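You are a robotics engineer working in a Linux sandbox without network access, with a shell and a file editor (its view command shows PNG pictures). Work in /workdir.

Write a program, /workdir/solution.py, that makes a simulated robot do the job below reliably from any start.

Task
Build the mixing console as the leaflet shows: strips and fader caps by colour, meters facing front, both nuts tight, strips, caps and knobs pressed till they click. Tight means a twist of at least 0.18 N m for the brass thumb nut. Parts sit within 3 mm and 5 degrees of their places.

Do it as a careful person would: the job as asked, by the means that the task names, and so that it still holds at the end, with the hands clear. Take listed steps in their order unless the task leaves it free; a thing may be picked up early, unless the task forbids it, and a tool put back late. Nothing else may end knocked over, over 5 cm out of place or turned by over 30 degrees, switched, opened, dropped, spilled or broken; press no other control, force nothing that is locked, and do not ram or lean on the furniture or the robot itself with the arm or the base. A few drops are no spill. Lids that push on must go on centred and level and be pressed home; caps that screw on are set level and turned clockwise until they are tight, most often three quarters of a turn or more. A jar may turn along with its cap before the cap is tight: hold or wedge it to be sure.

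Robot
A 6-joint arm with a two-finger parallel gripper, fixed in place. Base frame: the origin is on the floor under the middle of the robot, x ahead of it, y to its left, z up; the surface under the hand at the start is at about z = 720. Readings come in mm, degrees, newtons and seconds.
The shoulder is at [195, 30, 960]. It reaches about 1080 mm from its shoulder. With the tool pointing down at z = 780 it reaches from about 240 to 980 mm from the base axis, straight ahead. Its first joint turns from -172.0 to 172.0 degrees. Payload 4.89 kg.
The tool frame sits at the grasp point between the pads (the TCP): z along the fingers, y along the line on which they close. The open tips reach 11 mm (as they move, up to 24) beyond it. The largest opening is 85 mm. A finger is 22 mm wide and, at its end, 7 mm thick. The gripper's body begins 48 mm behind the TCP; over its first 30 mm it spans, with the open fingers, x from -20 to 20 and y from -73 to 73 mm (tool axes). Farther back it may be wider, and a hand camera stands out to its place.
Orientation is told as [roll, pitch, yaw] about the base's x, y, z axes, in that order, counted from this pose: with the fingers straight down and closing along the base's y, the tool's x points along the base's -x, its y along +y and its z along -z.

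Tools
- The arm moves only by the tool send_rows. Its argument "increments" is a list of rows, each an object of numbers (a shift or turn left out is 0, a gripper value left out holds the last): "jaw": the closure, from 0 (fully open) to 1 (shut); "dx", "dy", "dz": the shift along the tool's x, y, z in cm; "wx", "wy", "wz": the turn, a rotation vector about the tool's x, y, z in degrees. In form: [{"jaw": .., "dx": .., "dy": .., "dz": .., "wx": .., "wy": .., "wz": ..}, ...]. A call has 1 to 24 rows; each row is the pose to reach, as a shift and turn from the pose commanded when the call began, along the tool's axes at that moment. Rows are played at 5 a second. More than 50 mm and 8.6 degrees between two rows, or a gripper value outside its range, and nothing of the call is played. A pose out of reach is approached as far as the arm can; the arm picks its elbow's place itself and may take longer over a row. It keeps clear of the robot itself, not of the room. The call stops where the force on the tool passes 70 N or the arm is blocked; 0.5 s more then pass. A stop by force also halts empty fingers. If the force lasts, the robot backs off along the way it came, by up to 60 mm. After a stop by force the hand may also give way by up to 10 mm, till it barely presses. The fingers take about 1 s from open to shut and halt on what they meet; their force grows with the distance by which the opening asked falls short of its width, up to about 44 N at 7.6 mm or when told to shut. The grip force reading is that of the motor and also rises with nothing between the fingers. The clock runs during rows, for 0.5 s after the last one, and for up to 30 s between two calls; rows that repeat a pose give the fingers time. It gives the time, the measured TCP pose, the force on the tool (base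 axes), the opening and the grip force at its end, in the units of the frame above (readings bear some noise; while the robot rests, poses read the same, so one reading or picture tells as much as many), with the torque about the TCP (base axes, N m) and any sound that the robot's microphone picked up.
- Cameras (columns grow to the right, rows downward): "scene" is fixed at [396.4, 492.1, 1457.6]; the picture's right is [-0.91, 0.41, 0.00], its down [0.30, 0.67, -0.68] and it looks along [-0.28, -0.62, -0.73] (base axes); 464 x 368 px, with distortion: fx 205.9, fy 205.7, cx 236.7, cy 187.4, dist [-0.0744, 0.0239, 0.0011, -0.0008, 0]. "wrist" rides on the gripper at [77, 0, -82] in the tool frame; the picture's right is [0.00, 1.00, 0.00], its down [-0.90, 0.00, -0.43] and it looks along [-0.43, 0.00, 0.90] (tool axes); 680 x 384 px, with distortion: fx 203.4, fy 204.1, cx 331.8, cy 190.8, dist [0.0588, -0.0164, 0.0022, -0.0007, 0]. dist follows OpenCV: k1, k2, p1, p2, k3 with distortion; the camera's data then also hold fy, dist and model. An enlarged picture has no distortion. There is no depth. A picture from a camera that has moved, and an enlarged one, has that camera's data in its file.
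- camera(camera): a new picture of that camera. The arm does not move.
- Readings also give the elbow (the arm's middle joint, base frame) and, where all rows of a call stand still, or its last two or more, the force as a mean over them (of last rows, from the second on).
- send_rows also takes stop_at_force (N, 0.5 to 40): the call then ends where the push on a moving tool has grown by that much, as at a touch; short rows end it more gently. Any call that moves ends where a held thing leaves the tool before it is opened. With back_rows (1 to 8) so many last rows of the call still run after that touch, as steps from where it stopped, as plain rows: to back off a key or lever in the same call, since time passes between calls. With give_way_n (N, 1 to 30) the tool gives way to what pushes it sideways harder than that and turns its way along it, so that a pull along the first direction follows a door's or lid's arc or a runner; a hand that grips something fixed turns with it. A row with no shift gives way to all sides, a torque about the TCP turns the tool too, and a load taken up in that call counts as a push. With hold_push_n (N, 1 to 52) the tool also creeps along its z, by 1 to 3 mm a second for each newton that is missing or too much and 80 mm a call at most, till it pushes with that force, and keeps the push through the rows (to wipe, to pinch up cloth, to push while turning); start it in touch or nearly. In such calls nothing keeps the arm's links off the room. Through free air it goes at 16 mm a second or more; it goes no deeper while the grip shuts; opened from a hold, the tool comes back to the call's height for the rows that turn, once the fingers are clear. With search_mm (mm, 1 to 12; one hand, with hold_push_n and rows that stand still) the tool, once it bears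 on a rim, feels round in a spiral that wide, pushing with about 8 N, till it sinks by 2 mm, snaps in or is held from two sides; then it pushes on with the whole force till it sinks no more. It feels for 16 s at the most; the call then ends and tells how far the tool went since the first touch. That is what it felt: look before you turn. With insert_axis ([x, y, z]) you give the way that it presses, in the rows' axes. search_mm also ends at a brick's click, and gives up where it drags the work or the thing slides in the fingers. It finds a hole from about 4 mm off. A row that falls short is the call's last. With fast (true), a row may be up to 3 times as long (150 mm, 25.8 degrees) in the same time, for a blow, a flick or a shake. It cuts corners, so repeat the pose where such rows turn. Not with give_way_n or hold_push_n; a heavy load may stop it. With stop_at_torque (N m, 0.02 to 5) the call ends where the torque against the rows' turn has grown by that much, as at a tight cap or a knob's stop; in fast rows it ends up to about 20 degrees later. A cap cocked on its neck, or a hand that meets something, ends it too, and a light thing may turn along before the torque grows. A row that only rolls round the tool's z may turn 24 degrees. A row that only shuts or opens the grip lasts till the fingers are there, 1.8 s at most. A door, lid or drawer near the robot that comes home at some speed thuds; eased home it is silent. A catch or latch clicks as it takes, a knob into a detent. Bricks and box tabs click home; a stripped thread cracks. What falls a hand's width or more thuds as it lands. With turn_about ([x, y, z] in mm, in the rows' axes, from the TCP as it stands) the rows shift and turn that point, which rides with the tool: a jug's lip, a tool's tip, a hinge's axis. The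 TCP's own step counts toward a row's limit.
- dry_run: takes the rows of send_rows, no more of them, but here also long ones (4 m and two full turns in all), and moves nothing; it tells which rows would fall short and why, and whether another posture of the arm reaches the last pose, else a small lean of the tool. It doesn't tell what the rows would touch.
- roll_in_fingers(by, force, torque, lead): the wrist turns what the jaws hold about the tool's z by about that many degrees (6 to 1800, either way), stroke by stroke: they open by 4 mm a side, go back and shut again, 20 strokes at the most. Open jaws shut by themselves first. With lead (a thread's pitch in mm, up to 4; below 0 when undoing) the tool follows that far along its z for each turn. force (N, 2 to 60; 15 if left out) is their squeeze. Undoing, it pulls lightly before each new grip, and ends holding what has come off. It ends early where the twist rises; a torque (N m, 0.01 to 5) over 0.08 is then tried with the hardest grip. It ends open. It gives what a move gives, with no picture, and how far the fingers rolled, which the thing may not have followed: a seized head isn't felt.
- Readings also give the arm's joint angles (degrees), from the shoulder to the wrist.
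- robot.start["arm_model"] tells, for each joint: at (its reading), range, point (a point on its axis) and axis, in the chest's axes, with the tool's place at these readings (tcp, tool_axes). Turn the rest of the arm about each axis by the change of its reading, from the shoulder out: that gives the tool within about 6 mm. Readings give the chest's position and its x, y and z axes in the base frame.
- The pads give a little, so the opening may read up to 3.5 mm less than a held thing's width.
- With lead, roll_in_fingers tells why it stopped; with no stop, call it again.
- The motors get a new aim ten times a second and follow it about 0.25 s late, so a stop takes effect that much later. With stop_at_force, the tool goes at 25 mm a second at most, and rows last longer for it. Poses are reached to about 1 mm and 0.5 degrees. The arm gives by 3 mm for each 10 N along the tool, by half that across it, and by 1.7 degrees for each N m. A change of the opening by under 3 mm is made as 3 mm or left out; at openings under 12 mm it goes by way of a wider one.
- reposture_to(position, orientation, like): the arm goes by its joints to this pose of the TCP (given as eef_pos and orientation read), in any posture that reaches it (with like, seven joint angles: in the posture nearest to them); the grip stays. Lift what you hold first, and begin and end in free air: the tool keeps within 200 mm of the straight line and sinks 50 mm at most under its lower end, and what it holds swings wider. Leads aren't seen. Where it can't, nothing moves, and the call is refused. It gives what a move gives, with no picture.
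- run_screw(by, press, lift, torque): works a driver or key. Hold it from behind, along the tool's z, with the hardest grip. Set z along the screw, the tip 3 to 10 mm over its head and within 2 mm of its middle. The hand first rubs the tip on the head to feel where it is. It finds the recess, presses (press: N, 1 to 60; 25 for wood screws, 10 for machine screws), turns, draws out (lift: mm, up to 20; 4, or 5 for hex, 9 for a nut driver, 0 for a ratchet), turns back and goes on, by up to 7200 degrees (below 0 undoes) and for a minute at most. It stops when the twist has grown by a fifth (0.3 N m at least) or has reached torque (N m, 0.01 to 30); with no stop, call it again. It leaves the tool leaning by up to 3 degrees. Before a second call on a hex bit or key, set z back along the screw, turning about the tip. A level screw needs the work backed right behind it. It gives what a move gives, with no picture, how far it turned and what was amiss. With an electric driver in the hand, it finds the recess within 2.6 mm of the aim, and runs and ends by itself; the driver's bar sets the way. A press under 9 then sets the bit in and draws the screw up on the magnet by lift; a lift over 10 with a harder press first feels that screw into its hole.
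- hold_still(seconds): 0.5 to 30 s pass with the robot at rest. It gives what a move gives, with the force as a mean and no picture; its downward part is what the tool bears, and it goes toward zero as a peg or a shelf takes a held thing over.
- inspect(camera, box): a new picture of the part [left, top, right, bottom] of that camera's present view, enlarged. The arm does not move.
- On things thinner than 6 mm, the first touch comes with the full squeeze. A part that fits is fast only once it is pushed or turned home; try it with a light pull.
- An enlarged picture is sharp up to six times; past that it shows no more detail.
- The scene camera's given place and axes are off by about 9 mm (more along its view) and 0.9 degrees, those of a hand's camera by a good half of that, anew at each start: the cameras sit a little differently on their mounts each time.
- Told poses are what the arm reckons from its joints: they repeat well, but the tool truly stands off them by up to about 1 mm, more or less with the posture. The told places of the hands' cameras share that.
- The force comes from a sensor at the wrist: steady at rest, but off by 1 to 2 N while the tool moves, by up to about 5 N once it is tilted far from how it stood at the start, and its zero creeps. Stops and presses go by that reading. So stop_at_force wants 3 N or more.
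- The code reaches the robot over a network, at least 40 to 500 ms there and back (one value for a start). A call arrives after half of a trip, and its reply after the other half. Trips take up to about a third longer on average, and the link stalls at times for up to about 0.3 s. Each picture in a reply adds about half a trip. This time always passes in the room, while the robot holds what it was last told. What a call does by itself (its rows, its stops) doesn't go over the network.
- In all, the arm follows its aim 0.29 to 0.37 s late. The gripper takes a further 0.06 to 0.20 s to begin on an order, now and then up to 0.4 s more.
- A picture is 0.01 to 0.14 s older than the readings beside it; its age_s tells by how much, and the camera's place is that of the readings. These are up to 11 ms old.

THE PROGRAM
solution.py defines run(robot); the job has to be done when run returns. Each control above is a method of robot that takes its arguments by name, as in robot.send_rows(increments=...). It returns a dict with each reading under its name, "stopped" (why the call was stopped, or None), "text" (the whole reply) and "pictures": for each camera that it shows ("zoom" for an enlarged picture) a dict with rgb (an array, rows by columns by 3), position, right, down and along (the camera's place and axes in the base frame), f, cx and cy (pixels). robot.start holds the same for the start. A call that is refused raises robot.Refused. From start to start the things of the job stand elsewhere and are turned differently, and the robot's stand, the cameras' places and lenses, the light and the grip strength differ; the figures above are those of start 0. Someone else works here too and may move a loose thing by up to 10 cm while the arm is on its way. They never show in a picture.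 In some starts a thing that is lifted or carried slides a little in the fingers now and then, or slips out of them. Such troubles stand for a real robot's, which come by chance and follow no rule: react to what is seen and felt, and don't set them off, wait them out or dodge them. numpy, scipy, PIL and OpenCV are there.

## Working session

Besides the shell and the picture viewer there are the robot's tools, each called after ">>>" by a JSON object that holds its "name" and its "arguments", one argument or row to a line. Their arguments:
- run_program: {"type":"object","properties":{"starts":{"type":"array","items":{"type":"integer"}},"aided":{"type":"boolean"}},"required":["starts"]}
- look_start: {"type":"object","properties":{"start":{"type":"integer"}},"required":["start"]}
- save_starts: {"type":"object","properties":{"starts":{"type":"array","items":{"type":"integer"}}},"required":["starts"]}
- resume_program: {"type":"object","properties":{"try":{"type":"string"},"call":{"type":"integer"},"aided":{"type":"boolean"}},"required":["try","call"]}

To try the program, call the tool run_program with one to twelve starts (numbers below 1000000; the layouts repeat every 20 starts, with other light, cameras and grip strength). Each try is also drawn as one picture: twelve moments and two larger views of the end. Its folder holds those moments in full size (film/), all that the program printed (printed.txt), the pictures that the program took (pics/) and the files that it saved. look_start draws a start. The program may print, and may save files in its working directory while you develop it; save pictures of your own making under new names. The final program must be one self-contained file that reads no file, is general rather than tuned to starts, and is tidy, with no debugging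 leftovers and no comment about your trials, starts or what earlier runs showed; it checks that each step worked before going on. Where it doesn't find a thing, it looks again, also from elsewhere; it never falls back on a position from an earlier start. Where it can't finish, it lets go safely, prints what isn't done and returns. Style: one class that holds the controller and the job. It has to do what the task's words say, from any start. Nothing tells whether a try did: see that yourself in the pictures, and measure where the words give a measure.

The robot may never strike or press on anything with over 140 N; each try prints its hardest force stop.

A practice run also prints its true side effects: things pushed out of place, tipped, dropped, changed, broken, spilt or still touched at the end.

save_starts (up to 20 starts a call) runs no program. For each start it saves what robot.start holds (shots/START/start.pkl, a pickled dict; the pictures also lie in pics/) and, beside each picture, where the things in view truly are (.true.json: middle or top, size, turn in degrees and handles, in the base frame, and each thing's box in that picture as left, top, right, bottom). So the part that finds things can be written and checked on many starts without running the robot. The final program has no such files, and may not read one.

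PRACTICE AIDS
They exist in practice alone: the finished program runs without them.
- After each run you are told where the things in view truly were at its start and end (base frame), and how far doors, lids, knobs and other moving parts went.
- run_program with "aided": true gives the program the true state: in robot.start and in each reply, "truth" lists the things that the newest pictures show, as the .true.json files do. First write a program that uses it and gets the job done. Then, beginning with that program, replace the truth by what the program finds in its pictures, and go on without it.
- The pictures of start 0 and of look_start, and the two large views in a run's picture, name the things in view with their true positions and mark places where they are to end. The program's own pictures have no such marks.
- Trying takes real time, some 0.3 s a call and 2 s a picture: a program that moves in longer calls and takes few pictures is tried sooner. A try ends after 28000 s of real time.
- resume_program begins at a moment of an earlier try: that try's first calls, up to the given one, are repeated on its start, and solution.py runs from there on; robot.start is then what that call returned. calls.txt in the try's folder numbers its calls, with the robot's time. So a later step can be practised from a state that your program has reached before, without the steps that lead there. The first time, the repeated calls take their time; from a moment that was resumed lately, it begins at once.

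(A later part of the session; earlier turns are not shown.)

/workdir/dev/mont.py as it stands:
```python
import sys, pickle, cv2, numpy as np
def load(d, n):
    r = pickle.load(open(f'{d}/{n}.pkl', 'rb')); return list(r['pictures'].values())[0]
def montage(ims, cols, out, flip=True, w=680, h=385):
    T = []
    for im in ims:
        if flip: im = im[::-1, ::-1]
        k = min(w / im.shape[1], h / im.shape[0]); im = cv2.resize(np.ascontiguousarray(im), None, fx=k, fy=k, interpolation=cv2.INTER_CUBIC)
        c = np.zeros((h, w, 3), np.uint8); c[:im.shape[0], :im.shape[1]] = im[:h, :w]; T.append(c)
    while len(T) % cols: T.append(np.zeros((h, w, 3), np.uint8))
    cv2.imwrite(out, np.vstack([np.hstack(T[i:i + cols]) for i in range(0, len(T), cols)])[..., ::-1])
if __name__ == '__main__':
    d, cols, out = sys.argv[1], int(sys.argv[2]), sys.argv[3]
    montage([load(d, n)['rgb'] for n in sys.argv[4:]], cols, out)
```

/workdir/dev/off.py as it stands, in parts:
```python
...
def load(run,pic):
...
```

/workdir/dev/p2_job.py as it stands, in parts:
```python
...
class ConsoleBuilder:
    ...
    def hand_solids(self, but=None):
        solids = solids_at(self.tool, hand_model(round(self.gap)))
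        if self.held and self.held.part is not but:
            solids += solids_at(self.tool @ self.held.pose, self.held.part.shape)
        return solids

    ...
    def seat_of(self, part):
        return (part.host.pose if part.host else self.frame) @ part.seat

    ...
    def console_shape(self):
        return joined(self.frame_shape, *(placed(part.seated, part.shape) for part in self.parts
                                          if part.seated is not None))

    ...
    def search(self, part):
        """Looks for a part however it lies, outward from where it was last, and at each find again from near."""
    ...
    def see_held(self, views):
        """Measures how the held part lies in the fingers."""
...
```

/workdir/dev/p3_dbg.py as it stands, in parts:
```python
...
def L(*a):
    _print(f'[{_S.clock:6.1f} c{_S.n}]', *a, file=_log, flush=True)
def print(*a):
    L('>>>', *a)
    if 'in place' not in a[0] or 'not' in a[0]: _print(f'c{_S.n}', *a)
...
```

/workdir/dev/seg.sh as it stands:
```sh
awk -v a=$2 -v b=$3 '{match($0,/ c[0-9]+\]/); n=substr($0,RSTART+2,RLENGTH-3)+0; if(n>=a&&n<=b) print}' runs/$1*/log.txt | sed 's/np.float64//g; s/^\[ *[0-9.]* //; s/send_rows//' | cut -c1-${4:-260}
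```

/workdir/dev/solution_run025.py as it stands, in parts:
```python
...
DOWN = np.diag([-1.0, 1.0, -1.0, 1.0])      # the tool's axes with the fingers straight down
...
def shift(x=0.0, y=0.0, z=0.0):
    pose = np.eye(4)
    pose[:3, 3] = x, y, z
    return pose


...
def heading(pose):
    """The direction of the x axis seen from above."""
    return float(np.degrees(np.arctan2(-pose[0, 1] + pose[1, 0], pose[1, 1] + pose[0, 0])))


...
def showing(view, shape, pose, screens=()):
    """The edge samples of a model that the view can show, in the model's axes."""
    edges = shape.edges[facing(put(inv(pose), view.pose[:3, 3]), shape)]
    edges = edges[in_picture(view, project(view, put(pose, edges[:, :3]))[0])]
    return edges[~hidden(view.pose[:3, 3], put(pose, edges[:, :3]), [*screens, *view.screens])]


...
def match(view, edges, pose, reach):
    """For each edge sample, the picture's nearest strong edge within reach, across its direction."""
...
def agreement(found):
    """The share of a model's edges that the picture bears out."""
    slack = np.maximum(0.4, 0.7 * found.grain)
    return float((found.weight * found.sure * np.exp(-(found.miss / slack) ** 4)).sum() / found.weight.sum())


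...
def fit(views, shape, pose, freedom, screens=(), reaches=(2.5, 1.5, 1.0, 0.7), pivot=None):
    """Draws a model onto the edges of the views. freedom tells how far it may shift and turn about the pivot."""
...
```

```bash
cd /workdir; bash dev/seg.sh 028_start33 124 145 200 | grep -E "TRUE|HELD|ENTER|pressed|>>>| g 30" | head -24; echo; bash dev/seg.sh 028_start100 124 158 230 | grep -v -E "landed"; echo; grep -h "ENTER" runs/028*/log.txt | awk '{k=($0~/knob/)?"knob":($0~/cap/)?"cap":($0~/nut/)?"nut":($0~/bridge/)?"bridge":"strip"; for(i=1;i<=NF;i++) if($i=="height") h[k]=h[k]" "sprintf("%.1f",$(i+1))} END{for(k in h) print k,h[k]}'
```

```text
c130]      [597.4, -558.1, 795.9] [0.1, -0.3, 90.1] F [0.3, 0.0, 0.3] g 30.1 
c131] TRUE meter bridge [596.0, -558.0, 776.0] yaw 0.0 tilt 0 [755.0, 797.0]
c131]      [597.2, -557.9, 803.2] [0.1, -0.4, 90.1] F [-0.3, -0.5, -3.0] g 30.1 
c132] TRUE meter bridge [548.0, -271.0, 839.0] yaw 0.0 tilt 0 [818.0, 860.0]
c132]      [548.8, -270.9, 869.3] [0.1, -0.3, 90.1] F [-0.3, -1.3, -2.8] g 30.1 
c134] HELD meter bridge [-0.11 -0.24  0.01] [-0.6   0.05  0.38] [0.77]
c135] TRUE meter bridge [547.0, -270.0, 828.0] yaw 0.0 tilt 1 [806.0, 851.0]
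c135]      [547.5, -269.8, 858.5] [-0.1, 0.3, 89.6] F [-0.3, -0.6, -2.2] g 30.1 
c136] TRUE meter bridge [547.0, -270.0, 808.0] yaw 0.0 tilt 0 [786.0, 829.0]
c136]     {'stop_at_force': 4} [547.7, -270.2, 837.8] [-0.1, 0.1, 89.7] F [-0.4, -0.4, -2.5] g 30.1 stopped in row 17: the force on the tool changed by as much as was asked; the commanded pose now lie
c136] ENTER meter bridge True (False,) height 3.52 off [-0.1   0.13 -3.52 -0.01 -0.14  0.23]
c137]     {'hold_push_n': 8} [547.7, -270.2, 837.6] [-0.2, 0.3, 89.7] F [-1.2, 0.3, 6.8] g 30.1 
c137] pressed (8,) height 3.32 off [-0.1   0.13 -3.32  0.09  0.07  0.23]
c138]     {'hold_push_n': 2} [547.6, -270.2, 837.6] [-0.2, 0.3, 89.7] F [-0.1, -0.6, -0.8] g 30.1 
c138] pressed (2,) height 3.32 off [-0.1   0.23 -3.32  0.09  0.07  0.23]
c139] TRUE meter bridge [547.0, -270.0, 834.0] yaw 0.0 tilt 0 [813.0, 856.0]
c139]      [547.7, -269.9, 864.7] [-0.2, 0.5, 89.7] F [-0.4, -0.6, -3.0] g 30.1 
c140]      [547.7, -270.0, 869.1] [-0.1, 0.1, 90.2] F [0.4, -0.5, -3.0] g 30.1 
c142] HELD meter bridge [-0.01  0.1  -0.09] [ 0.17 -0.42  0.08] [0.7, 0.72, 0.53, 0.59, 0.74, 0.5, 0.57, 0.54, 0.48, 0.73, 0.54, 0.57, 0.7, 0.59, 0.75, 0.37, 0.59, 0.73, 0.54]
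c143]      [547.6, -270.3, 858.5] [-0.1, 0.1, 89.7] F [-0.3, -0.4, -2.2] g 30.1 
c144]     {'stop_at_force': 4} [547.2, -270.8, 837.7] [-0.1, 0.3, 89.7] F [-0.1, -0.4, -2.6] g 30.1 stopped in row 17: the force on the tool changed by as much as was asked; the commanded pose now lie
c144] ENTER meter bridge True (True,) height 3.18 off [ 0.36  0.33 -3.18 -0.02  0.16  0.14]
c145]     {'hold_push_n': 8} [547.4, -270.9, 837.7] [-0.1, 0.3, 89.7] F [-1.3, 0.5, 4.2] g 30.1 
c145] pressed (8,) height 3.18 off [ 0.46  0.13 -3.18 -0.02  0.16  0.14]

c124]      [615.5, -170.2, 807.2] [0.1, -0.8, -0.1] F [2.8, 0.1, 1.8] g 35.7 
c125]      [615.3, -170.5, 837.0] [0.1, -0.7, -0.1] F [-0.2, -0.2, -0.2] g 36.3 
c126]    inspect pic 44 [153, 97, 525, 307]
c126] SITS True green strip [0.73, -0.06, 0.0, 0.0, 0.0, -0.01] [0.92]
c126] >>> green strip: in place
c127]      [615.0, -170.4, 858.2] [0.1, -0.7, -0.1] F [0.0, 0.0, -0.3] g 36.3 
c128]      [685.9, -169.7, 917.7] [-0.1, 10.3, -0.1] F [0.2, -0.6, -0.8] g 84.8 
c129]    inspect pic 45 [152, 23, 519, 231]
c129] see_frame [630.31, -170.2, 748.03, 0.0, 0.0, -0.03] [0.78]
c129] SITS True red strip [0.11, -0.06, 0.0, 0.0, 0.0, 0.01] [0.94]
c129] SITS True yellow strip [0.17, -0.1, 0.0, 0.0, 0.0, -0.04] [0.91]
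c129] SITS True green strip [0.08, -0.12, 0.0, 0.0, 0.0, -0.07] [0.93]
c129] SITS True blue strip [0.05, -0.16, 0.0, 0.0, 0.0, -0.05] [0.94]
c129] SITS True white strip [0.1, -0.1, 0.0, 0.0, 0.0, -0.11] [0.91]
c129] plan meter bridge (30, [748.38, -458.22, 795.27, 0.0, 0.0, 89.92], 40, 0, -23.3)
c130]      [748.3, -458.4, 858.0] [-0.1, -0.4, 90.0] F [0.0, 0.4, 0.0] g 39.9 
c131]      [748.6, -458.2, 819.9] [0.3, 0.0, 90.0] F [-0.1, -0.1, 0.1] g 39.9 
c132]    inspect pic 46 [41, 0, 639, 338]
c132] check meter bridge [747.38, -458.22, 748.15, 0.0, 0.0, -0.08] -> [747.35, -458.5, 748.15, 0.0, 0.0, 0.06]
c132] check knob of the green strip [625.17, -410.0, 748.15, 0.0, 0.0, 49.97] -> None
c132] check q [0.6, 0.45, 0.9, 0.59, 0.8, 0.65, 0.6, 0.52, 0.98, 0.78, 1.0, 0.47, 0.62]
c133]     {'stop_at_force': 5} [748.2, -459.1, 794.8] [0.2, 0.0, 90.0] F [0.1, 0.1, 0.0] g 39.9 
c134]      [748.0, -459.1, 795.0] [0.3, 0.0, 89.9] F [-0.9, -0.1, 0.6] g 30.0 
c135] TRUE meter bridge [747.0, -458.0, 776.0] yaw 0.0 tilt 0 [755.0, 797.0]
c135]      [748.4, -458.8, 802.5] [0.3, 0.0, 90.0] F [0.0, 0.2, -2.5] g 30.0 
c136] TRUE meter bridge [697.0, -170.0, 842.0] yaw 0.0 tilt 1 [820.0, 863.0]
c136]      [697.9, -170.7, 867.7] [-0.3, -0.1, 89.9] F [-0.3, -0.5, -2.0] g 30.0 
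c137]    inspect pic 47 [11, 0, 674, 374]
c138]    inspect pic 48 [244, 0, 428, 104]
c138] HELD meter bridge [0.24 0.21 0.08] [ 0.39 -0.35 -0.49] [0.79]
c138] see_frame [630.31, -170.2, 748.03, 0.0, 0.0, -0.03] [0.5, 0.49, 0.35, 0.5, 0.42, 0.48]
c138] PLACE meter bridge frame [630.31, -170.2, 748.03, 0.0, 0.0, -0.03] seat [696.91, -170.25, 786.23, 0.0, 0.0, -0.03] nominal [696.91, -170.25, 786.23, 0.0, 0.0, -0.03] [0.5, 0.49, 0.35, 0.5, 0.42, 0.48]
c139] TRUE meter bridge [672.0, -169.0, 1049.0] yaw -90.0 tilt 9 [1009.0, 1088.0]
c139]      [674.9, -170.3, 1074.2] [0.1, 9.0, 0.4] F [0.6, -0.6, -2.9] g 30.0 
c140]    inspect pic 49 [100, 0, 566, 263]
c141] TRUE meter bridge [601.0, -149.0, 1048.0] yaw -90.0 tilt 9 [1009.0, 1088.0]
c141]      [604.2, -149.7, 1074.1] [0.1, 9.0, -0.1] F [0.2, -0.7, -2.4] g 30.0 
c142]    inspect pic 50 [99, 0, 565, 263]
c143] TRUE meter bridge [602.0, 201.0, 1048.0] yaw -90.0 tilt 9 [1009.0, 1088.0]
c143]      [604.8, 200.0, 1074.3] [0.1, 9.0, -0.1] F [0.2, -0.8, -2.6] g 30.0 
c144]    inspect pic 51 [99, 0, 565, 263]
c145] TRUE meter bridge [602.0, -199.0, 1049.0] yaw -90.0 tilt 9 [1009.0, 1088.0]
c145]      [604.5, -199.9, 1074.8] [-0.2, 8.9, -0.2] F [0.2, -0.4, -2.4] g 30.0 
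c146] TRUE meter bridge [601.0, -499.0, 1050.0] yaw -90.0 tilt 9 [1010.0, 1089.0]
c146]      [604.2, -500.3, 1075.5] [-0.2, 8.9, -0.2] F [0.1, -0.6, -2.5] g 30.0 
c147]    inspect pic 52 [102, 0, 567, 262]
c148] TRUE meter bridge [801.0, -163.0, 1049.0] yaw -90.0 tilt 9 [1009.0, 1088.0]
c148]      [804.3, -163.8, 1074.6] [-0.2, 8.9, -0.2] F [0.3, -0.7, -2.5] g 30.0 
c149] TRUE meter bridge [811.0, -146.0, 1049.0] yaw -90.0 tilt 9 [1009.0, 1089.0]
c149]      [813.7, -147.2, 1075.0] [-0.2, 9.0, -0.2] F [0.3, -0.9, -2.5] g 30.0 
c150]    inspect pic 53 [102, 0, 563, 260]
c151] TRUE meter bridge [463.0, -317.0, 1048.0] yaw -90.0 tilt 9 [1008.0, 1087.0]
c151]      [466.0, -317.8, 1073.8] [0.2, 9.0, 0.3] F [0.3, -0.4, -2.6] g 30.0 
c152] TRUE meter bridge [393.0, -351.0, 1048.0] yaw -90.0 tilt 9 [1009.0, 1088.0]
c152]      [396.1, -352.0, 1074.0] [0.2, 9.0, 0.3] F [0.8, -0.6, -2.7] g 30.0 
c153]    inspect pic 54 [100, 0, 566, 263]
c154] TRUE meter bridge [392.0, 40.0, 1048.0] yaw -90.0 tilt 9 [1009.0, 1088.0]
c154]      [394.9, 38.5, 1074.2] [0.2, 9.0, 0.3] F [0.5, -1.1, -2.4] g 30.0 
c155] TRUE meter bridge [392.0, 352.0, 1049.0] yaw -90.0 tilt 9 [1010.0, 1089.0]
c155]      [394.8, 350.5, 1075.3] [0.2, 8.9, 0.3] F [0.8, -1.2, -2.6] g 30.0 
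c156]    inspect pic 55 [99, 0, 564, 262]
c156] frame [630.31, -170.2, 748.03, 0.0, 0.0, -0.03] [0.55, 0.68, 0.43, 0.29, 0.71, 0.57, 0.57, 0.4]
c156] >>> meter bridge: the console frame is not to be seen
c157] TRUE meter bridge [396.0, 351.0, 1084.0] yaw -90.0 tilt 9 [1044.0, 1123.0]
c157]      [399.7, 350.0, 1109.5] [0.2, 9.0, 0.3] F [0.3, -0.8, -3.1] g 30.0 
c158] TRUE meter bridge [551.0, -20.0, 844.0] yaw -49.0 tilt 5 [813.0, 876.0]
c158]      [552.7, -20.0, 870.1] [0.2, 5.0, 40.8] F [0.1, -0.2, -2.5] g 30.0 

cap  1.0 0.8 0.8 0.9 0.8 0.5 0.4 0.6 0.8 0.7 1.1 1.1 0.8 0.6 1.2 1.2 1.0 0.8 0.9 0.7 1.6 1.6 1.3 1.3 1.3 0.3 0.1 0.4 0.5 0.2 0.8 0.5 0.8 0.6 0.4 0.9 1.0 1.1 1.3 0.7 1.0 0.6 0.7 0.5 1.0 0.4 0.7 0.5 0.7 0.7
strip  1.0 0.9 1.2 0.9 1.1 1.0 1.1 0.7 0.8 1.0 1.4 1.4 1.0 1.2 1.1 1.0 1.2 0.8 0.7 0.9 1.3 1.2 1.5 1.1 1.0 1.4 1.2 1.3 1.1 1.6 0.9 0.7 0.9 0.8 0.9 0.8 0.8 0.7 0.6 1.2 1.1 1.5 1.6 1.6 0.9 1.1 0.7 0.8 0.5 1.0 0.9 1.2 0.9 0.7 1.1 1.0 17.0 1.1
nut  6.6 6.5 6.6 5.7 15.1 6.6 6.8 7.0 6.9 6.5 7.3 7.1 6.3 6.5 6.1 6.0 7.3 6.8 6.2 6.6 7.0 6.6
knob  1.0 1.2 0.6 0.1 1.0 8.4 0.4 0.3 0.6 4.7 0.7 0.6 0.6 0.9 0.7 0.6 8.6 0.5 0.8 6.3 1.1 1.4 0.8 7.5 3.5 3.5 8.8 5.3 0.6 6.7 5.1 7.7 3.9 8.4 0.8 1.0 0.4 0.4 7.6 0.8 0.7 0.8 0.4 0.2
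bridge  1.1 1.6 1.8 1.6 1.8 0.4 1.0 1.0 3.5 3.2 3.9 4.4 1.2 0.6 1.2 1.0 1.1 0.5 0.8
```

```bash
cd /workdir; grep -E "ENTER knob|HELD knob|SITS (True|False) knob|search_mm" runs/028_start30/log.txt | sed 's/np.float64//g; s/^\[ *[0-9.]* //' | cut -c1-200 | head -20; grep -n "TRUE gain" runs/028_start30/log.txt | cut -c1-120 | tail -24; python3 dev/off.py 028_start100 47 48
```

```text
c318] HELD knob of the blue strip [ -0.02  -0.03 -21.67] [-0.81  0.08 -0.05] [0.9, 1.0]
c321] HELD knob of the blue strip [-0.01  0.07 -0.23] [-0.11  0.33  0.11] [0.9, 1.0]
c323] ENTER knob of the blue strip True (False,) height 4.71 off [-0.15  0.4  -4.71  0.06 -0.25  0.05]
c328] SITS True knob of the blue strip [0.61, -0.28, 0.0, 0.0, 0.0, -0.0] [0.96]
c337] HELD knob of the green strip [ 0.01 -0.02  0.53] [-0.42  0.32  0.16] [0.94, 1.0]
c339] ENTER knob of the green strip True (False,) height 0.72 off [-0.4   0.01 -0.72  0.01 -0.22  0.14]
c344] SITS True knob of the green strip [0.3, -0.33, 0.0, 0.0, 0.0, 0.0] [0.94]
c353] HELD knob of the red strip [ 0.01 -0.05  0.65] [-0.12 -0.08  0.22] [0.9, 1.0]
c355] ENTER knob of the red strip True (False,) height 0.55 off [-0.17 -0.77 -0.55  0.01 -0.05  0.07]
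c360] SITS True knob of the red strip [0.32, 0.01, 0.0, 0.0, 0.0, -0.0] [0.94]
c371] HELD knob of the yellow strip [-0.   -0.    0.75] [-0.75  0.02  0.11] [0.93, 1.0]
c373] ENTER knob of the yellow strip True (False,) height 0.58 off [-0.76 -0.29 -0.58  0.3  -0.   -0.15]
c378] SITS True knob of the yellow strip [0.08, 0.28, 0.0, 0.0, 0.0, 0.0] [0.96]
c381] SITS True knob of the red strip [0.02, 0.22, 0.0, 0.0, 0.0, -0.05] [0.88]
c381] SITS True knob of the yellow strip [0.06, 0.13, 0.0, 0.0, 0.0, 0.06] [0.94]
c381] SITS True knob of the green strip [0.07, -0.02, 0.0, 0.0, 0.0, 0.25] [0.93]
c381] SITS True knob of the blue strip [0.05, -0.18, 0.0, 0.0, 0.0, 0.02] [0.91]
14:[   0.0 c1] TRUE gain knob [675.0, -360.0, 755.0] yaw 0.0 tilt 0 [748.0, 763.0]
15:[   0.0 c1] TRUE gain knob [675.0, -410.0, 755.0] yaw 50.0 tilt 0 [748.0, 763.0]
16:[   0.0 c1] TRUE gain knob [675.0, -460.0, 755.0] yaw 100.0 tilt 0 [748.0, 763.0]
668:[ 985.8 c316] TRUE gain knob [675.0, -359.0, 784.0] yaw 0.0 tilt 1 [777.0, 792.0]
671:[ 987.5 c317] TRUE gain knob [706.0, -216.0, 828.0] yaw 22.0 tilt 1 [820.0, 836.0]
678:[ 990.3 c319] TRUE gain knob [705.0, -216.0, 834.0] yaw 1.0 tilt 1 [826.0, 841.0]
681:[ 992.7 c320] TRUE gain knob [705.0, -216.0, 828.0] yaw 0.0 tilt 1 [821.0, 836.0]
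688:[ 994.4 c322] TRUE gain knob [705.0, -216.0, 818.0] yaw 0.0 tilt 0 [810.0, 825.0]
691:[ 996.9 c323] TRUE gain knob [705.0, -216.0, 808.0] yaw 0.0 tilt 1 [801.0, 816.0]
695:[ 999.6 c324] TRUE gain knob [706.0, -216.0, 803.0] yaw -4.0 tilt 0 [795.0, 810.0]
714:[1019.6 c335] TRUE gain knob [675.0, -410.0, 764.0] yaw 50.0 tilt 0 [756.0, 772.0]
717:[1021.0 c336] TRUE gain knob [706.0, -169.0, 828.0] yaw 0.0 tilt 1 [820.0, 836.0]
724:[1024.8 c338] TRUE gain knob [705.0, -170.0, 817.0] yaw 1.0 tilt 1 [809.0, 824.0]
727:[1027.0 c339] TRUE gain knob [706.0, -170.0, 804.0] yaw 1.0 tilt 1 [796.0, 812.0]
749:[1050.5 c351] TRUE gain knob [675.0, -460.0, 764.0] yaw 100.0 tilt 0 [757.0, 772.0]
752:[1051.8 c352] TRUE gain knob [706.0, -77.0, 828.0] yaw 0.0 tilt 0 [820.0, 835.0]
759:[1057.0 c354] TRUE gain knob [705.0, -79.0, 817.0] yaw 0.0 tilt 0 [810.0, 825.0]
762:[1059.4 c355] TRUE gain knob [706.0, -79.0, 804.0] yaw 0.0 tilt 0 [797.0, 812.0]
```

View /tmp/a.png

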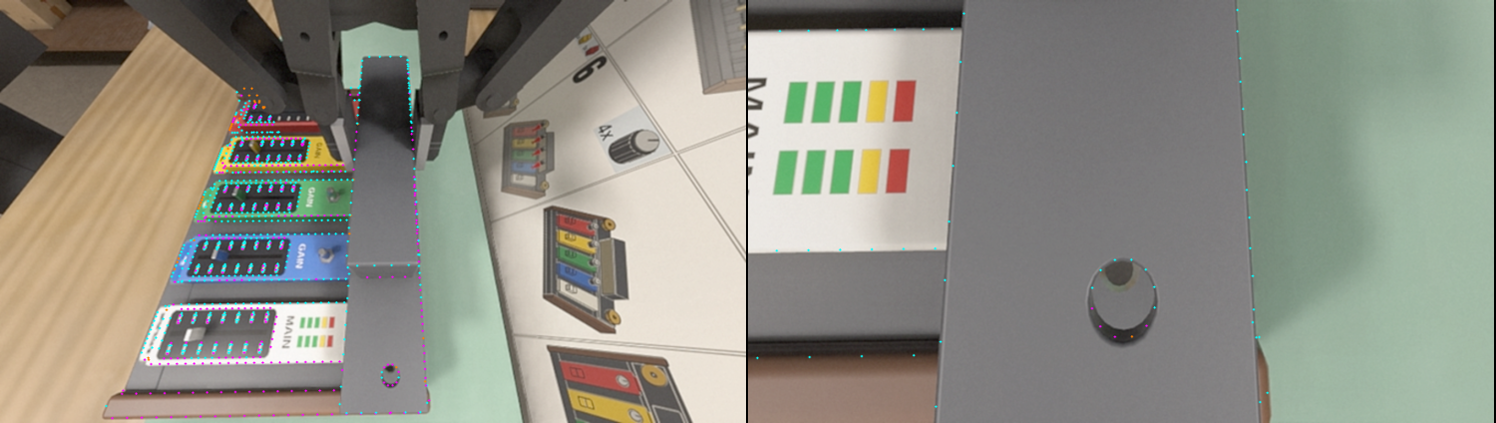

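```bash
cd /workdir; cat > /tmp/t100.py <<'E'
import sys; sys.path.insert(0,'/workdir/dev')
from off import *
import re
for f in sorted(glob.glob('/workdir/runs/028*/log.txt')):
    run=f.split('/')[3]; L=open(f).read().split('\n')
    for i,l in enumerate(L):
        if 'HELD meter' in l:
            pics=[int(re.search(r'pic (\d+)',x).group(1)) for x in L[i-4:i] if 'inspect pic' in x][-2:]
            b,v=load(run,pics[0]); _,w=load(run,pics[1])
            b.see_held([v,w])
            shape,scr=b.console_shape(),b.hand_solids()
            piv=shift(*b.seat_of(b.held.part)[:3,3])
            fr,q=fit([v,w],shape,b.frame,(3,3,.4,0,0,1),scr,pivot=piv)
            fs=[match(x,showing(x,shape,fr,scr),fr,.8) for x in (v,w)]
            print(run,pics,'yaw',round(heading(b.tool@DOWN)),round(q,2),[(round(agreement(f),2),round(f.weight.sum(),1),round(float(np.median(f.grain)),2)) for f in fs],(fr-b.frame)[:3,3], round(fit([v],shape,b.frame,(3,3,.4,0,0,1),scr,pivot=piv)[1],2))
            break
E
python3 /tmp/t100.py
```

```text
028_start100 [47, 48] yaw 90 0.5 [(0.75, np.float64(647.8), 0.84), (0.24, np.float64(7.7), 0.17)] [-0.03 -0.49 -0.06] 0.75
028_start101 [46, 47] yaw -90 0.8 [(0.72, np.float64(690.3), 0.83), (0.87, np.float64(15.3), 0.18)] [-0.06  0.04 -0.11] 0.73
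028_start30 [58, 59] yaw -90 0.8 [(0.83, np.float64(623.4), 0.83), (0.78, np.float64(5.8), 0.16)] [ 0.05  0.19 -0.32] 0.83
028_start31 [58, 59] yaw -90 0.66 [(0.64, np.float64(619.5), 0.84), (0.68, np.float64(7.1), 0.16)] [-0.53 -0.34 -0.08] 0.64
028_start33 [46, 47] yaw 90 0.75 [(0.91, np.float64(639.2), 0.84), (0.58, np.float64(12.8), 0.18)] [0.14 0.08 0.14] 0.91
028_start36 [58, 59] yaw 90 0.51 [(0.8, np.float64(652.6), 0.86), (0.21, np.float64(6.1), 0.16)] [0.54 0.18 0.57] 0.8
028_start94 [59, 60] yaw 90 0.65 [(0.67, np.float64(644.9), 0.83), (0.62, np.float64(8.0), 0.16)] [ 0.63 -0.37  0.02] 0.68
028_start95 [46, 47] yaw 90 0.59 [(0.66, np.float64(656.3), 0.86), (0.52, np.float64(9.8), 0.19)] [ 0.42 -0.48 -0.13] 0.65
028_start96 [46, 47] yaw -90 0.81 [(0.85, np.float64(685.3), 0.83), (0.77, np.float64(12.3), 0.18)] [-0.03 -0.1   0.23] 0.85
028_start97 [46, 47] yaw 90 0.62 [(0.73, np.float64(648.2), 0.87), (0.5, np.float64(8.6), 0.17)] [ 0.14 -0.24 -0.12] 0.74
028_start99 [74, 75] yaw 90 0.87 [(0.91, np.float64(671.5), 0.82), (0.84, np.float64(9.0), 0.14)] [ 0.28 -0.06  0.04] 0.9
```

```bash
cd /workdir; cat > /tmp/tk.py <<'E'
import re,glob,sys,numpy as np
np.set_printoptions(precision=2,suppress=True,linewidth=200)
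def arr(s): return np.array([float(x) for x in re.findall(r'-?\d+\.?\d*',s)])
rows=[]
for f in sorted(sum([glob.glob(f'/workdir/runs/{r}*/log.txt') for r in sys.argv[2:]],[])):
    L=[l.replace('np.float64','') for l in open(f)]
    for i,l in enumerate(L):
        if 'ENTER' in l and sys.argv[1] in l and '(False,)' in l:
            name=re.search(r'ENTER (.*?) (True|False)',l).group(1)
            h=float(re.search(r'height (\S+)',l).group(1)); off=arr(l.split('off')[-1])
            held=[x for x in L[i-14:i] if 'HELD' in x][-1]; hv=re.findall(r'\[([^\]]*)\]',held)
            place=[x for x in L[i-14:i] if 'PLACE' in x][-1]; pv=[arr(x) for x in re.findall(r'\[([^\]]*)\]',place)]
            s=[x for x in L[i:] if 'SITS' in x and name in x]
            if not s: continue
            sv=arr(re.findall(r'\[([^\]]*)\]',s[0])[1])
            yaw=arr(re.findall(r'\[([^\]]*)\]',L[i-2] if 'stop_at' in L[i-2] else L[i-1])[2])
            rows.append((h,f.split('/')[3][4:],name[:20],off[:2]*[1,-1],arr(hv[2]),(pv[2]-pv[3])[:2],sv[:2],yaw))
for r in sorted(rows,key=lambda r:-r[0]): print(*r)
print(np.mean([r[6] for r in rows],0),np.std([r[6] for r in rows],0),'off',np.mean([r[3] for r in rows],0),np.std([r[3] for r in rows],0))
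E
python3 /tmp/tk.py knob 028
```

```text
8.84 start94 knob of the green st [-0.11  0.08] [0.08 0.24 0.02] [-0.01  0.06] [ 0.5  -0.16] [-0.1  0.5  0.1]
8.58 start33 knob of the yellow s [ 0.02 -0.18] [-0.29  0.28  0.17] [ 0.02 -0.03] [0.66 0.23] [-0.1  0.1  0.1]
8.44 start95 knob of the green st [-0.43 -0.02] [-1.68 -0.13 -0.23] [0.06 0.32] [ 0.71 -0.42] [-0.2  0.1  0.2]
8.37 start101 knob of the yellow s [-0.6  -0.15] [-0.78 -0.01 -0.04] [-0.03  0.19] [0.29 0.07] [-0.1  0.1  0.6]
7.71 start95 knob of the yellow s [-0.66 -0.39] [-0.45  0.3  -0.06] [0.01 0.03] [0.18 0.32] [ 0.   0.5 24.4]
7.61 start97 knob of the green st [0.07 0.46] [-0.1  -0.29  0.07] [0.01 0.23] [0.59 0.03] [0.2 0.4 0.2]
7.45 start94 knob of the yellow s [-0.5  -0.41] [-0.95  0.39 -0.04] [-0.01 -0.02] [ 0.21 -0.2 ] [0.1 0.2 0.2]
6.66 start95 knob of the red stri [-0.82 -0.31] [-1.03  0.07 -0.12] [ 0.1  -0.07] [ 0.28 -0.08] [-0.3 -0.1  0.5]
6.31 start36 knob of the yellow s [0.03 0.24] [-0.89 -1.14  0.03] [ 0.   -0.12] [ 0.64 -0.13] [-0.3  0.   0.4]
4.71 start30 knob of the blue str [-0.15 -0.4 ] [-0.11  0.33  0.11] [-0.09 -0.02] [ 0.61 -0.28] [ -0.1  -0.3 -21.9]
3.51 start94 knob of the red stri [-0.82  0.27] [-0.44  0.28 -0.09] [ 0.   -0.19] [ 0.58 -0.04] [-0.1  0.4 -0.4]
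1.41 start36 knob of the green st [-0.05  0.36] [-0.71 -1.27  0.12] [ 0.   -0.03] [ 0.3  -0.21] [-0.3 -0.1  0. ]
1.19 start100 knob of the green st [-0.    0.41] [-0.28 -0.48 -0.  ] [0.01 0.1 ] [ 0.57 -0.25] [-0.2  0.   0.3]
1.08 start36 knob of the red stri [0.04 0.14] [-0.34 -1.17  0.17] [ 0.11 -0.05] [ 0.39 -0.09] [-0.1 -0.1  0.3]
1.02 start101 knob of the blue str [-0.54  0.07] [-0.68  0.29  0.1 ] [0.06 0.52] [ 0.38 -0.21] [-0.1  0.   0.9]
0.98 start97 knob of the blue str [-0.32  0.37] [-0.35 -0.23  0.06] [0.08 0.4 ] [ 1.   -0.04] [-0.1  0.   0.6]
0.96 start100 knob of the blue str [-0.33  0.48] [-0.18 -0.48 -0.05] [-0.03  0.16] [ 0.82 -0.36] [-0.2 -0.1  1.4]
0.88 start33 knob of the blue str [-0.64  0.35] [-0.72 -0.09  0.01] [-0.03  0.26] [ 0.47 -0.29] [0.  0.  0.8]
0.8 start36 knob of the blue str [-0.35  0.4 ] [-0.38 -1.13  0.14] [-0.02  0.05] [0.7  0.02] [ 0.1 -0.1  0.7]
0.77 start94 knob of the blue str [-0.3  -0.02] [-0.43  0.61  0.03] [-0.03  0.26] [ 0.42 -0.3 ] [0.1 0.1 0.5]
0.77 start99 knob of the yellow s [-0.5   0.11] [-0.77 -0.15  0.07] [ 0.05 -0.04] [ 0.03 -0.07] [ 0.1  0.  -1.1]
0.73 start33 knob of the green st [-0.48 -0.19] [-0.24  0.19  0.15] [-0.03  0.08] [0.24 0.01] [-0.1  0.1  0.3]
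0.72 start30 knob of the green st [-0.4  -0.01] [-0.42  0.32  0.16] [-0.06  0.34] [ 0.3  -0.33] [ 0.  -0.2  1. ]
0.7 start99 knob of the blue str [-0.29  0.31] [-0.2   0.41  0.11] [0.03 0.05] [ 0.45 -0.5 ] [ 0.  -0.2 -0.4]
0.61 start101 knob of the green st [-0.79  0.02] [ 0.01 -0.23  0.09] [-0.04  0.37] [0.56 0.08] [-0.1  0.2 21.4]
0.6 start100 knob of the red stri [-0.53 -0.06] [-0.61 -0.49  0.08] [ 0.07 -0.18] [0.43 0.12] [0.1 0.2 0.6]
0.6 start33 knob of the red stri [-0.53 -0.13] [-0.14  0.49 -0.03] [ 0.13 -0.08] [0.23 0.01] [-0.2  0.1 17.6]
0.58 start30 knob of the yellow s [-0.76  0.29] [-0.75  0.02  0.11] [-0.1  0. ] [0.08 0.28] [-0.3  0.   1.1]
0.57 start95 knob of the blue str [-0.48 -0.04] [-0.26  0.23 -0.02] [0.08 0.36] [ 0.6  -0.21] [0.2 0.4 0.2]
0.55 start30 knob of the red stri [-0.17  0.77] [-0.12 -0.08  0.22] [ 0.   -0.16] [0.32 0.01] [0.  0.  0.7]
0.44 start97 knob of the yellow s [-0.57  0.21] [-0.67  0.17  0.09] [-0.01  0.02] [ 0.4  -0.19] [0.  0.1 0.3]
0.43 start97 knob of the red stri [-0.92  0.29] [-0.93 -0.07 -0.02] [0.01 0.01] [0.4 0.1] [0.1 0.4 1.6]
0.37 start99 knob of the red stri [-0.34  0.1 ] [-0.02  0.    0.18] [ 0.02 -0.15] [0.39 0.04] [-0.1 -0.1 -0.3]
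0.27 start101 knob of the red stri [-0.61  0.19] [-0.77 -0.2   0.07] [-0.09  0.  ] [0.08 0.07] [0.  0.1 0.5]
0.19 start99 knob of the green st [-0.88  0.12] [-0.16  0.02  0.09] [ 0.05 -0.3 ] [ 0.16 -0.33] [  0.    0.3 -14.5]
0.14 start100 knob of the yellow s [-0.55 -0.03] [-1.09 -0.18 -0.  ] [ 0.06 -0.13] [0.56 0.08] [ 0.   0.2 -0.7]
[ 0.43 -0.09] [0.21 0.19] off [-0.42  0.1 ] [0.28 0.27]
```

```bash
cd /workdir; for k in "fader cap" "strip True" "nut" "bridge"; do echo $k; python3 /tmp/tk.py "$k" 028 | grep -v "knob of" | tail -n +1 | (head -4; echo ...; tail -1); done; python3 /tmp/tk.py "fader cap" 028 | tail -1;  python3 - <<'E'
import re,glob,numpy as np
np.set_printoptions(precision=2,suppress=True,linewidth=200)
def arr(s): return np.array([float(x) for x in re.findall(r'-?\d+\.?\d*',s)])
# world-frame offset of the tool from its goal when entered, by sort
R={}
for f in sorted(glob.glob('/workdir/runs/028*/log.txt')):
    L=[l.replace('np.float64','') for l in open(f)]
    for i,l in enumerate(L):
        if 'ENTER' in l and ' True ' in l:
            k='knob' if 'knob' in l else 'cap' if 'cap' in l else 'nut' if 'nut' in l else 'bridge' if 'bridge' in l else 'strip'
            off=arr(l.split('off')[-1]); row=[x for x in L[i-4:i] if 'stop_at' in x or 'search' in x][-1]
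            yaw=np.radians(arr(re.findall(r'\[([^\]]*)\]',row)[2])[2]); d=(-off[0]+1j*off[1])*np.exp(1j*yaw)
            R.setdefault((k,int(round(np.degrees(yaw)/90))),[]).append((d.real,d.imag))
for k in sorted(R): print(k,len(R[k]),np.mean(R[k],0),np.std(R[k],0))
E
```

```text
fader cap
1.61 start36 blue fader cap [-0.28 -0.45] [-0.18 -0.41  0.09] [-0.05 -0.09] [0.52 0.26] [ 0.   0.1 -0.1]
1.6 start36 yellow fader cap [-0.3  -0.12] [ 0.   -0.89  0.11] [-0.04 -0.17] [0.5  0.14] [-0.1 -0.2  0.1]
1.33 start96 white fader cap [-0.17 -0.1 ] [-0.13  0.03  0.16] [0.11 0.01] [0.49 0.21] [-0.2  0.3 -0.1]
1.3 start36 red fader cap [ 0.03 -0.26] [ 0.43 -0.34  0.13] [-0.01 -0.15] [0.6  0.23] [ 0.3  0.  -0.1]
...
[0.41 0.03] [0.17 0.22] off [-0.36 -0.01] [0.24 0.23]
strip True
1.65 start96 green strip [-0.2   0.15] [ 0.34  0.14 -0.07] [0. 0.] [0.25 0.15] [ 0.  -0.2  0. ]
1.56 start96 white strip [-0.13  0.11] [ 0.19  0.39 -0.14] [0. 0.] [ 0.3 -0.1] [0.4 0.  0. ]
1.55 start36 green strip [ 0.22 -0.19] [ 0.65 -0.99  0.06] [0. 0.] [ 0.22 -0.46] [-0.2  0.   0. ]
1.54 start96 red strip [ 0.32 -0.16] [-0.13  0.01 -0.18] [0. 0.] [0.03 0.31] [0.  0.1 0.1]
...
[ 0.2  -0.04] [0.26 0.19] off [-0.24  0.06] [0.3  0.25]
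nut
15.07 start30 left nut [-0.48 -0.12] [-0.03  0.15  0.06] [0. 0.] [0.09 0.05] [0.1 0.1 0.1]
7.28 start36 right nut [0.47 0.34] [ 0.02 -1.18  0.16] [0. 0.] [ 0.09 -0.99] [-0.2 -0.1  0. ]
7.27 start96 right nut [0.31 0.06] [0.06 0.29 0.07] [0. 0.] [ 1.26 -1.38] [ 0.2 -0.1  0.1]
7.07 start36 left nut [-0.05  0.25] [-0.4  -1.04  0.16] [0. 0.] [-0.46  0.46] [0.  0.1 0. ]
...
bridge
3.52 start33 meter bridge [-0.1  -0.13] [-0.6   0.05  0.38] [0. 0.] [-0.05 -0.8 ] [-0.1  0.1 89.7]
1.57 start101 meter bridge [0.3  0.26] [ 0.03 -0.09 -0.26] [0. 0.] [0.38 0.24] [  0.1  -0.1 -89.9]
1.17 start33 meter bridge [0.22 0.11] [ 0.13 -0.29 -0.5 ] [0. 0.] [-0.05 -0.8 ] [ 0.1 -0.3 90.1]
1.17 start94 meter bridge [-0.22  0.01] [ 0.45 -0.14 -1.34] [0. 0.] [ 0.48 -0.01] [-0.2  0.1 89.7]
...
[0.41 0.03] [0.17 0.22] off [-0.36 -0.01] [0.24 0.23]
('bridge', -1) 8 [0.   0.09] [0.28 0.46]
('bridge', 1) 11 [ 0.01 -0.08] [0.21 0.27]
('cap', 0) 50 [0.36 0.01] [0.24 0.23]
('knob', 0) 36 [ 0.5  -0.09] [0.34 0.3 ]
('nut', 0) 21 [-0.17  0.04] [0.2  0.35]
('strip', 0) 57 [ 0.15 -0.01] [0.26 0.24]
```

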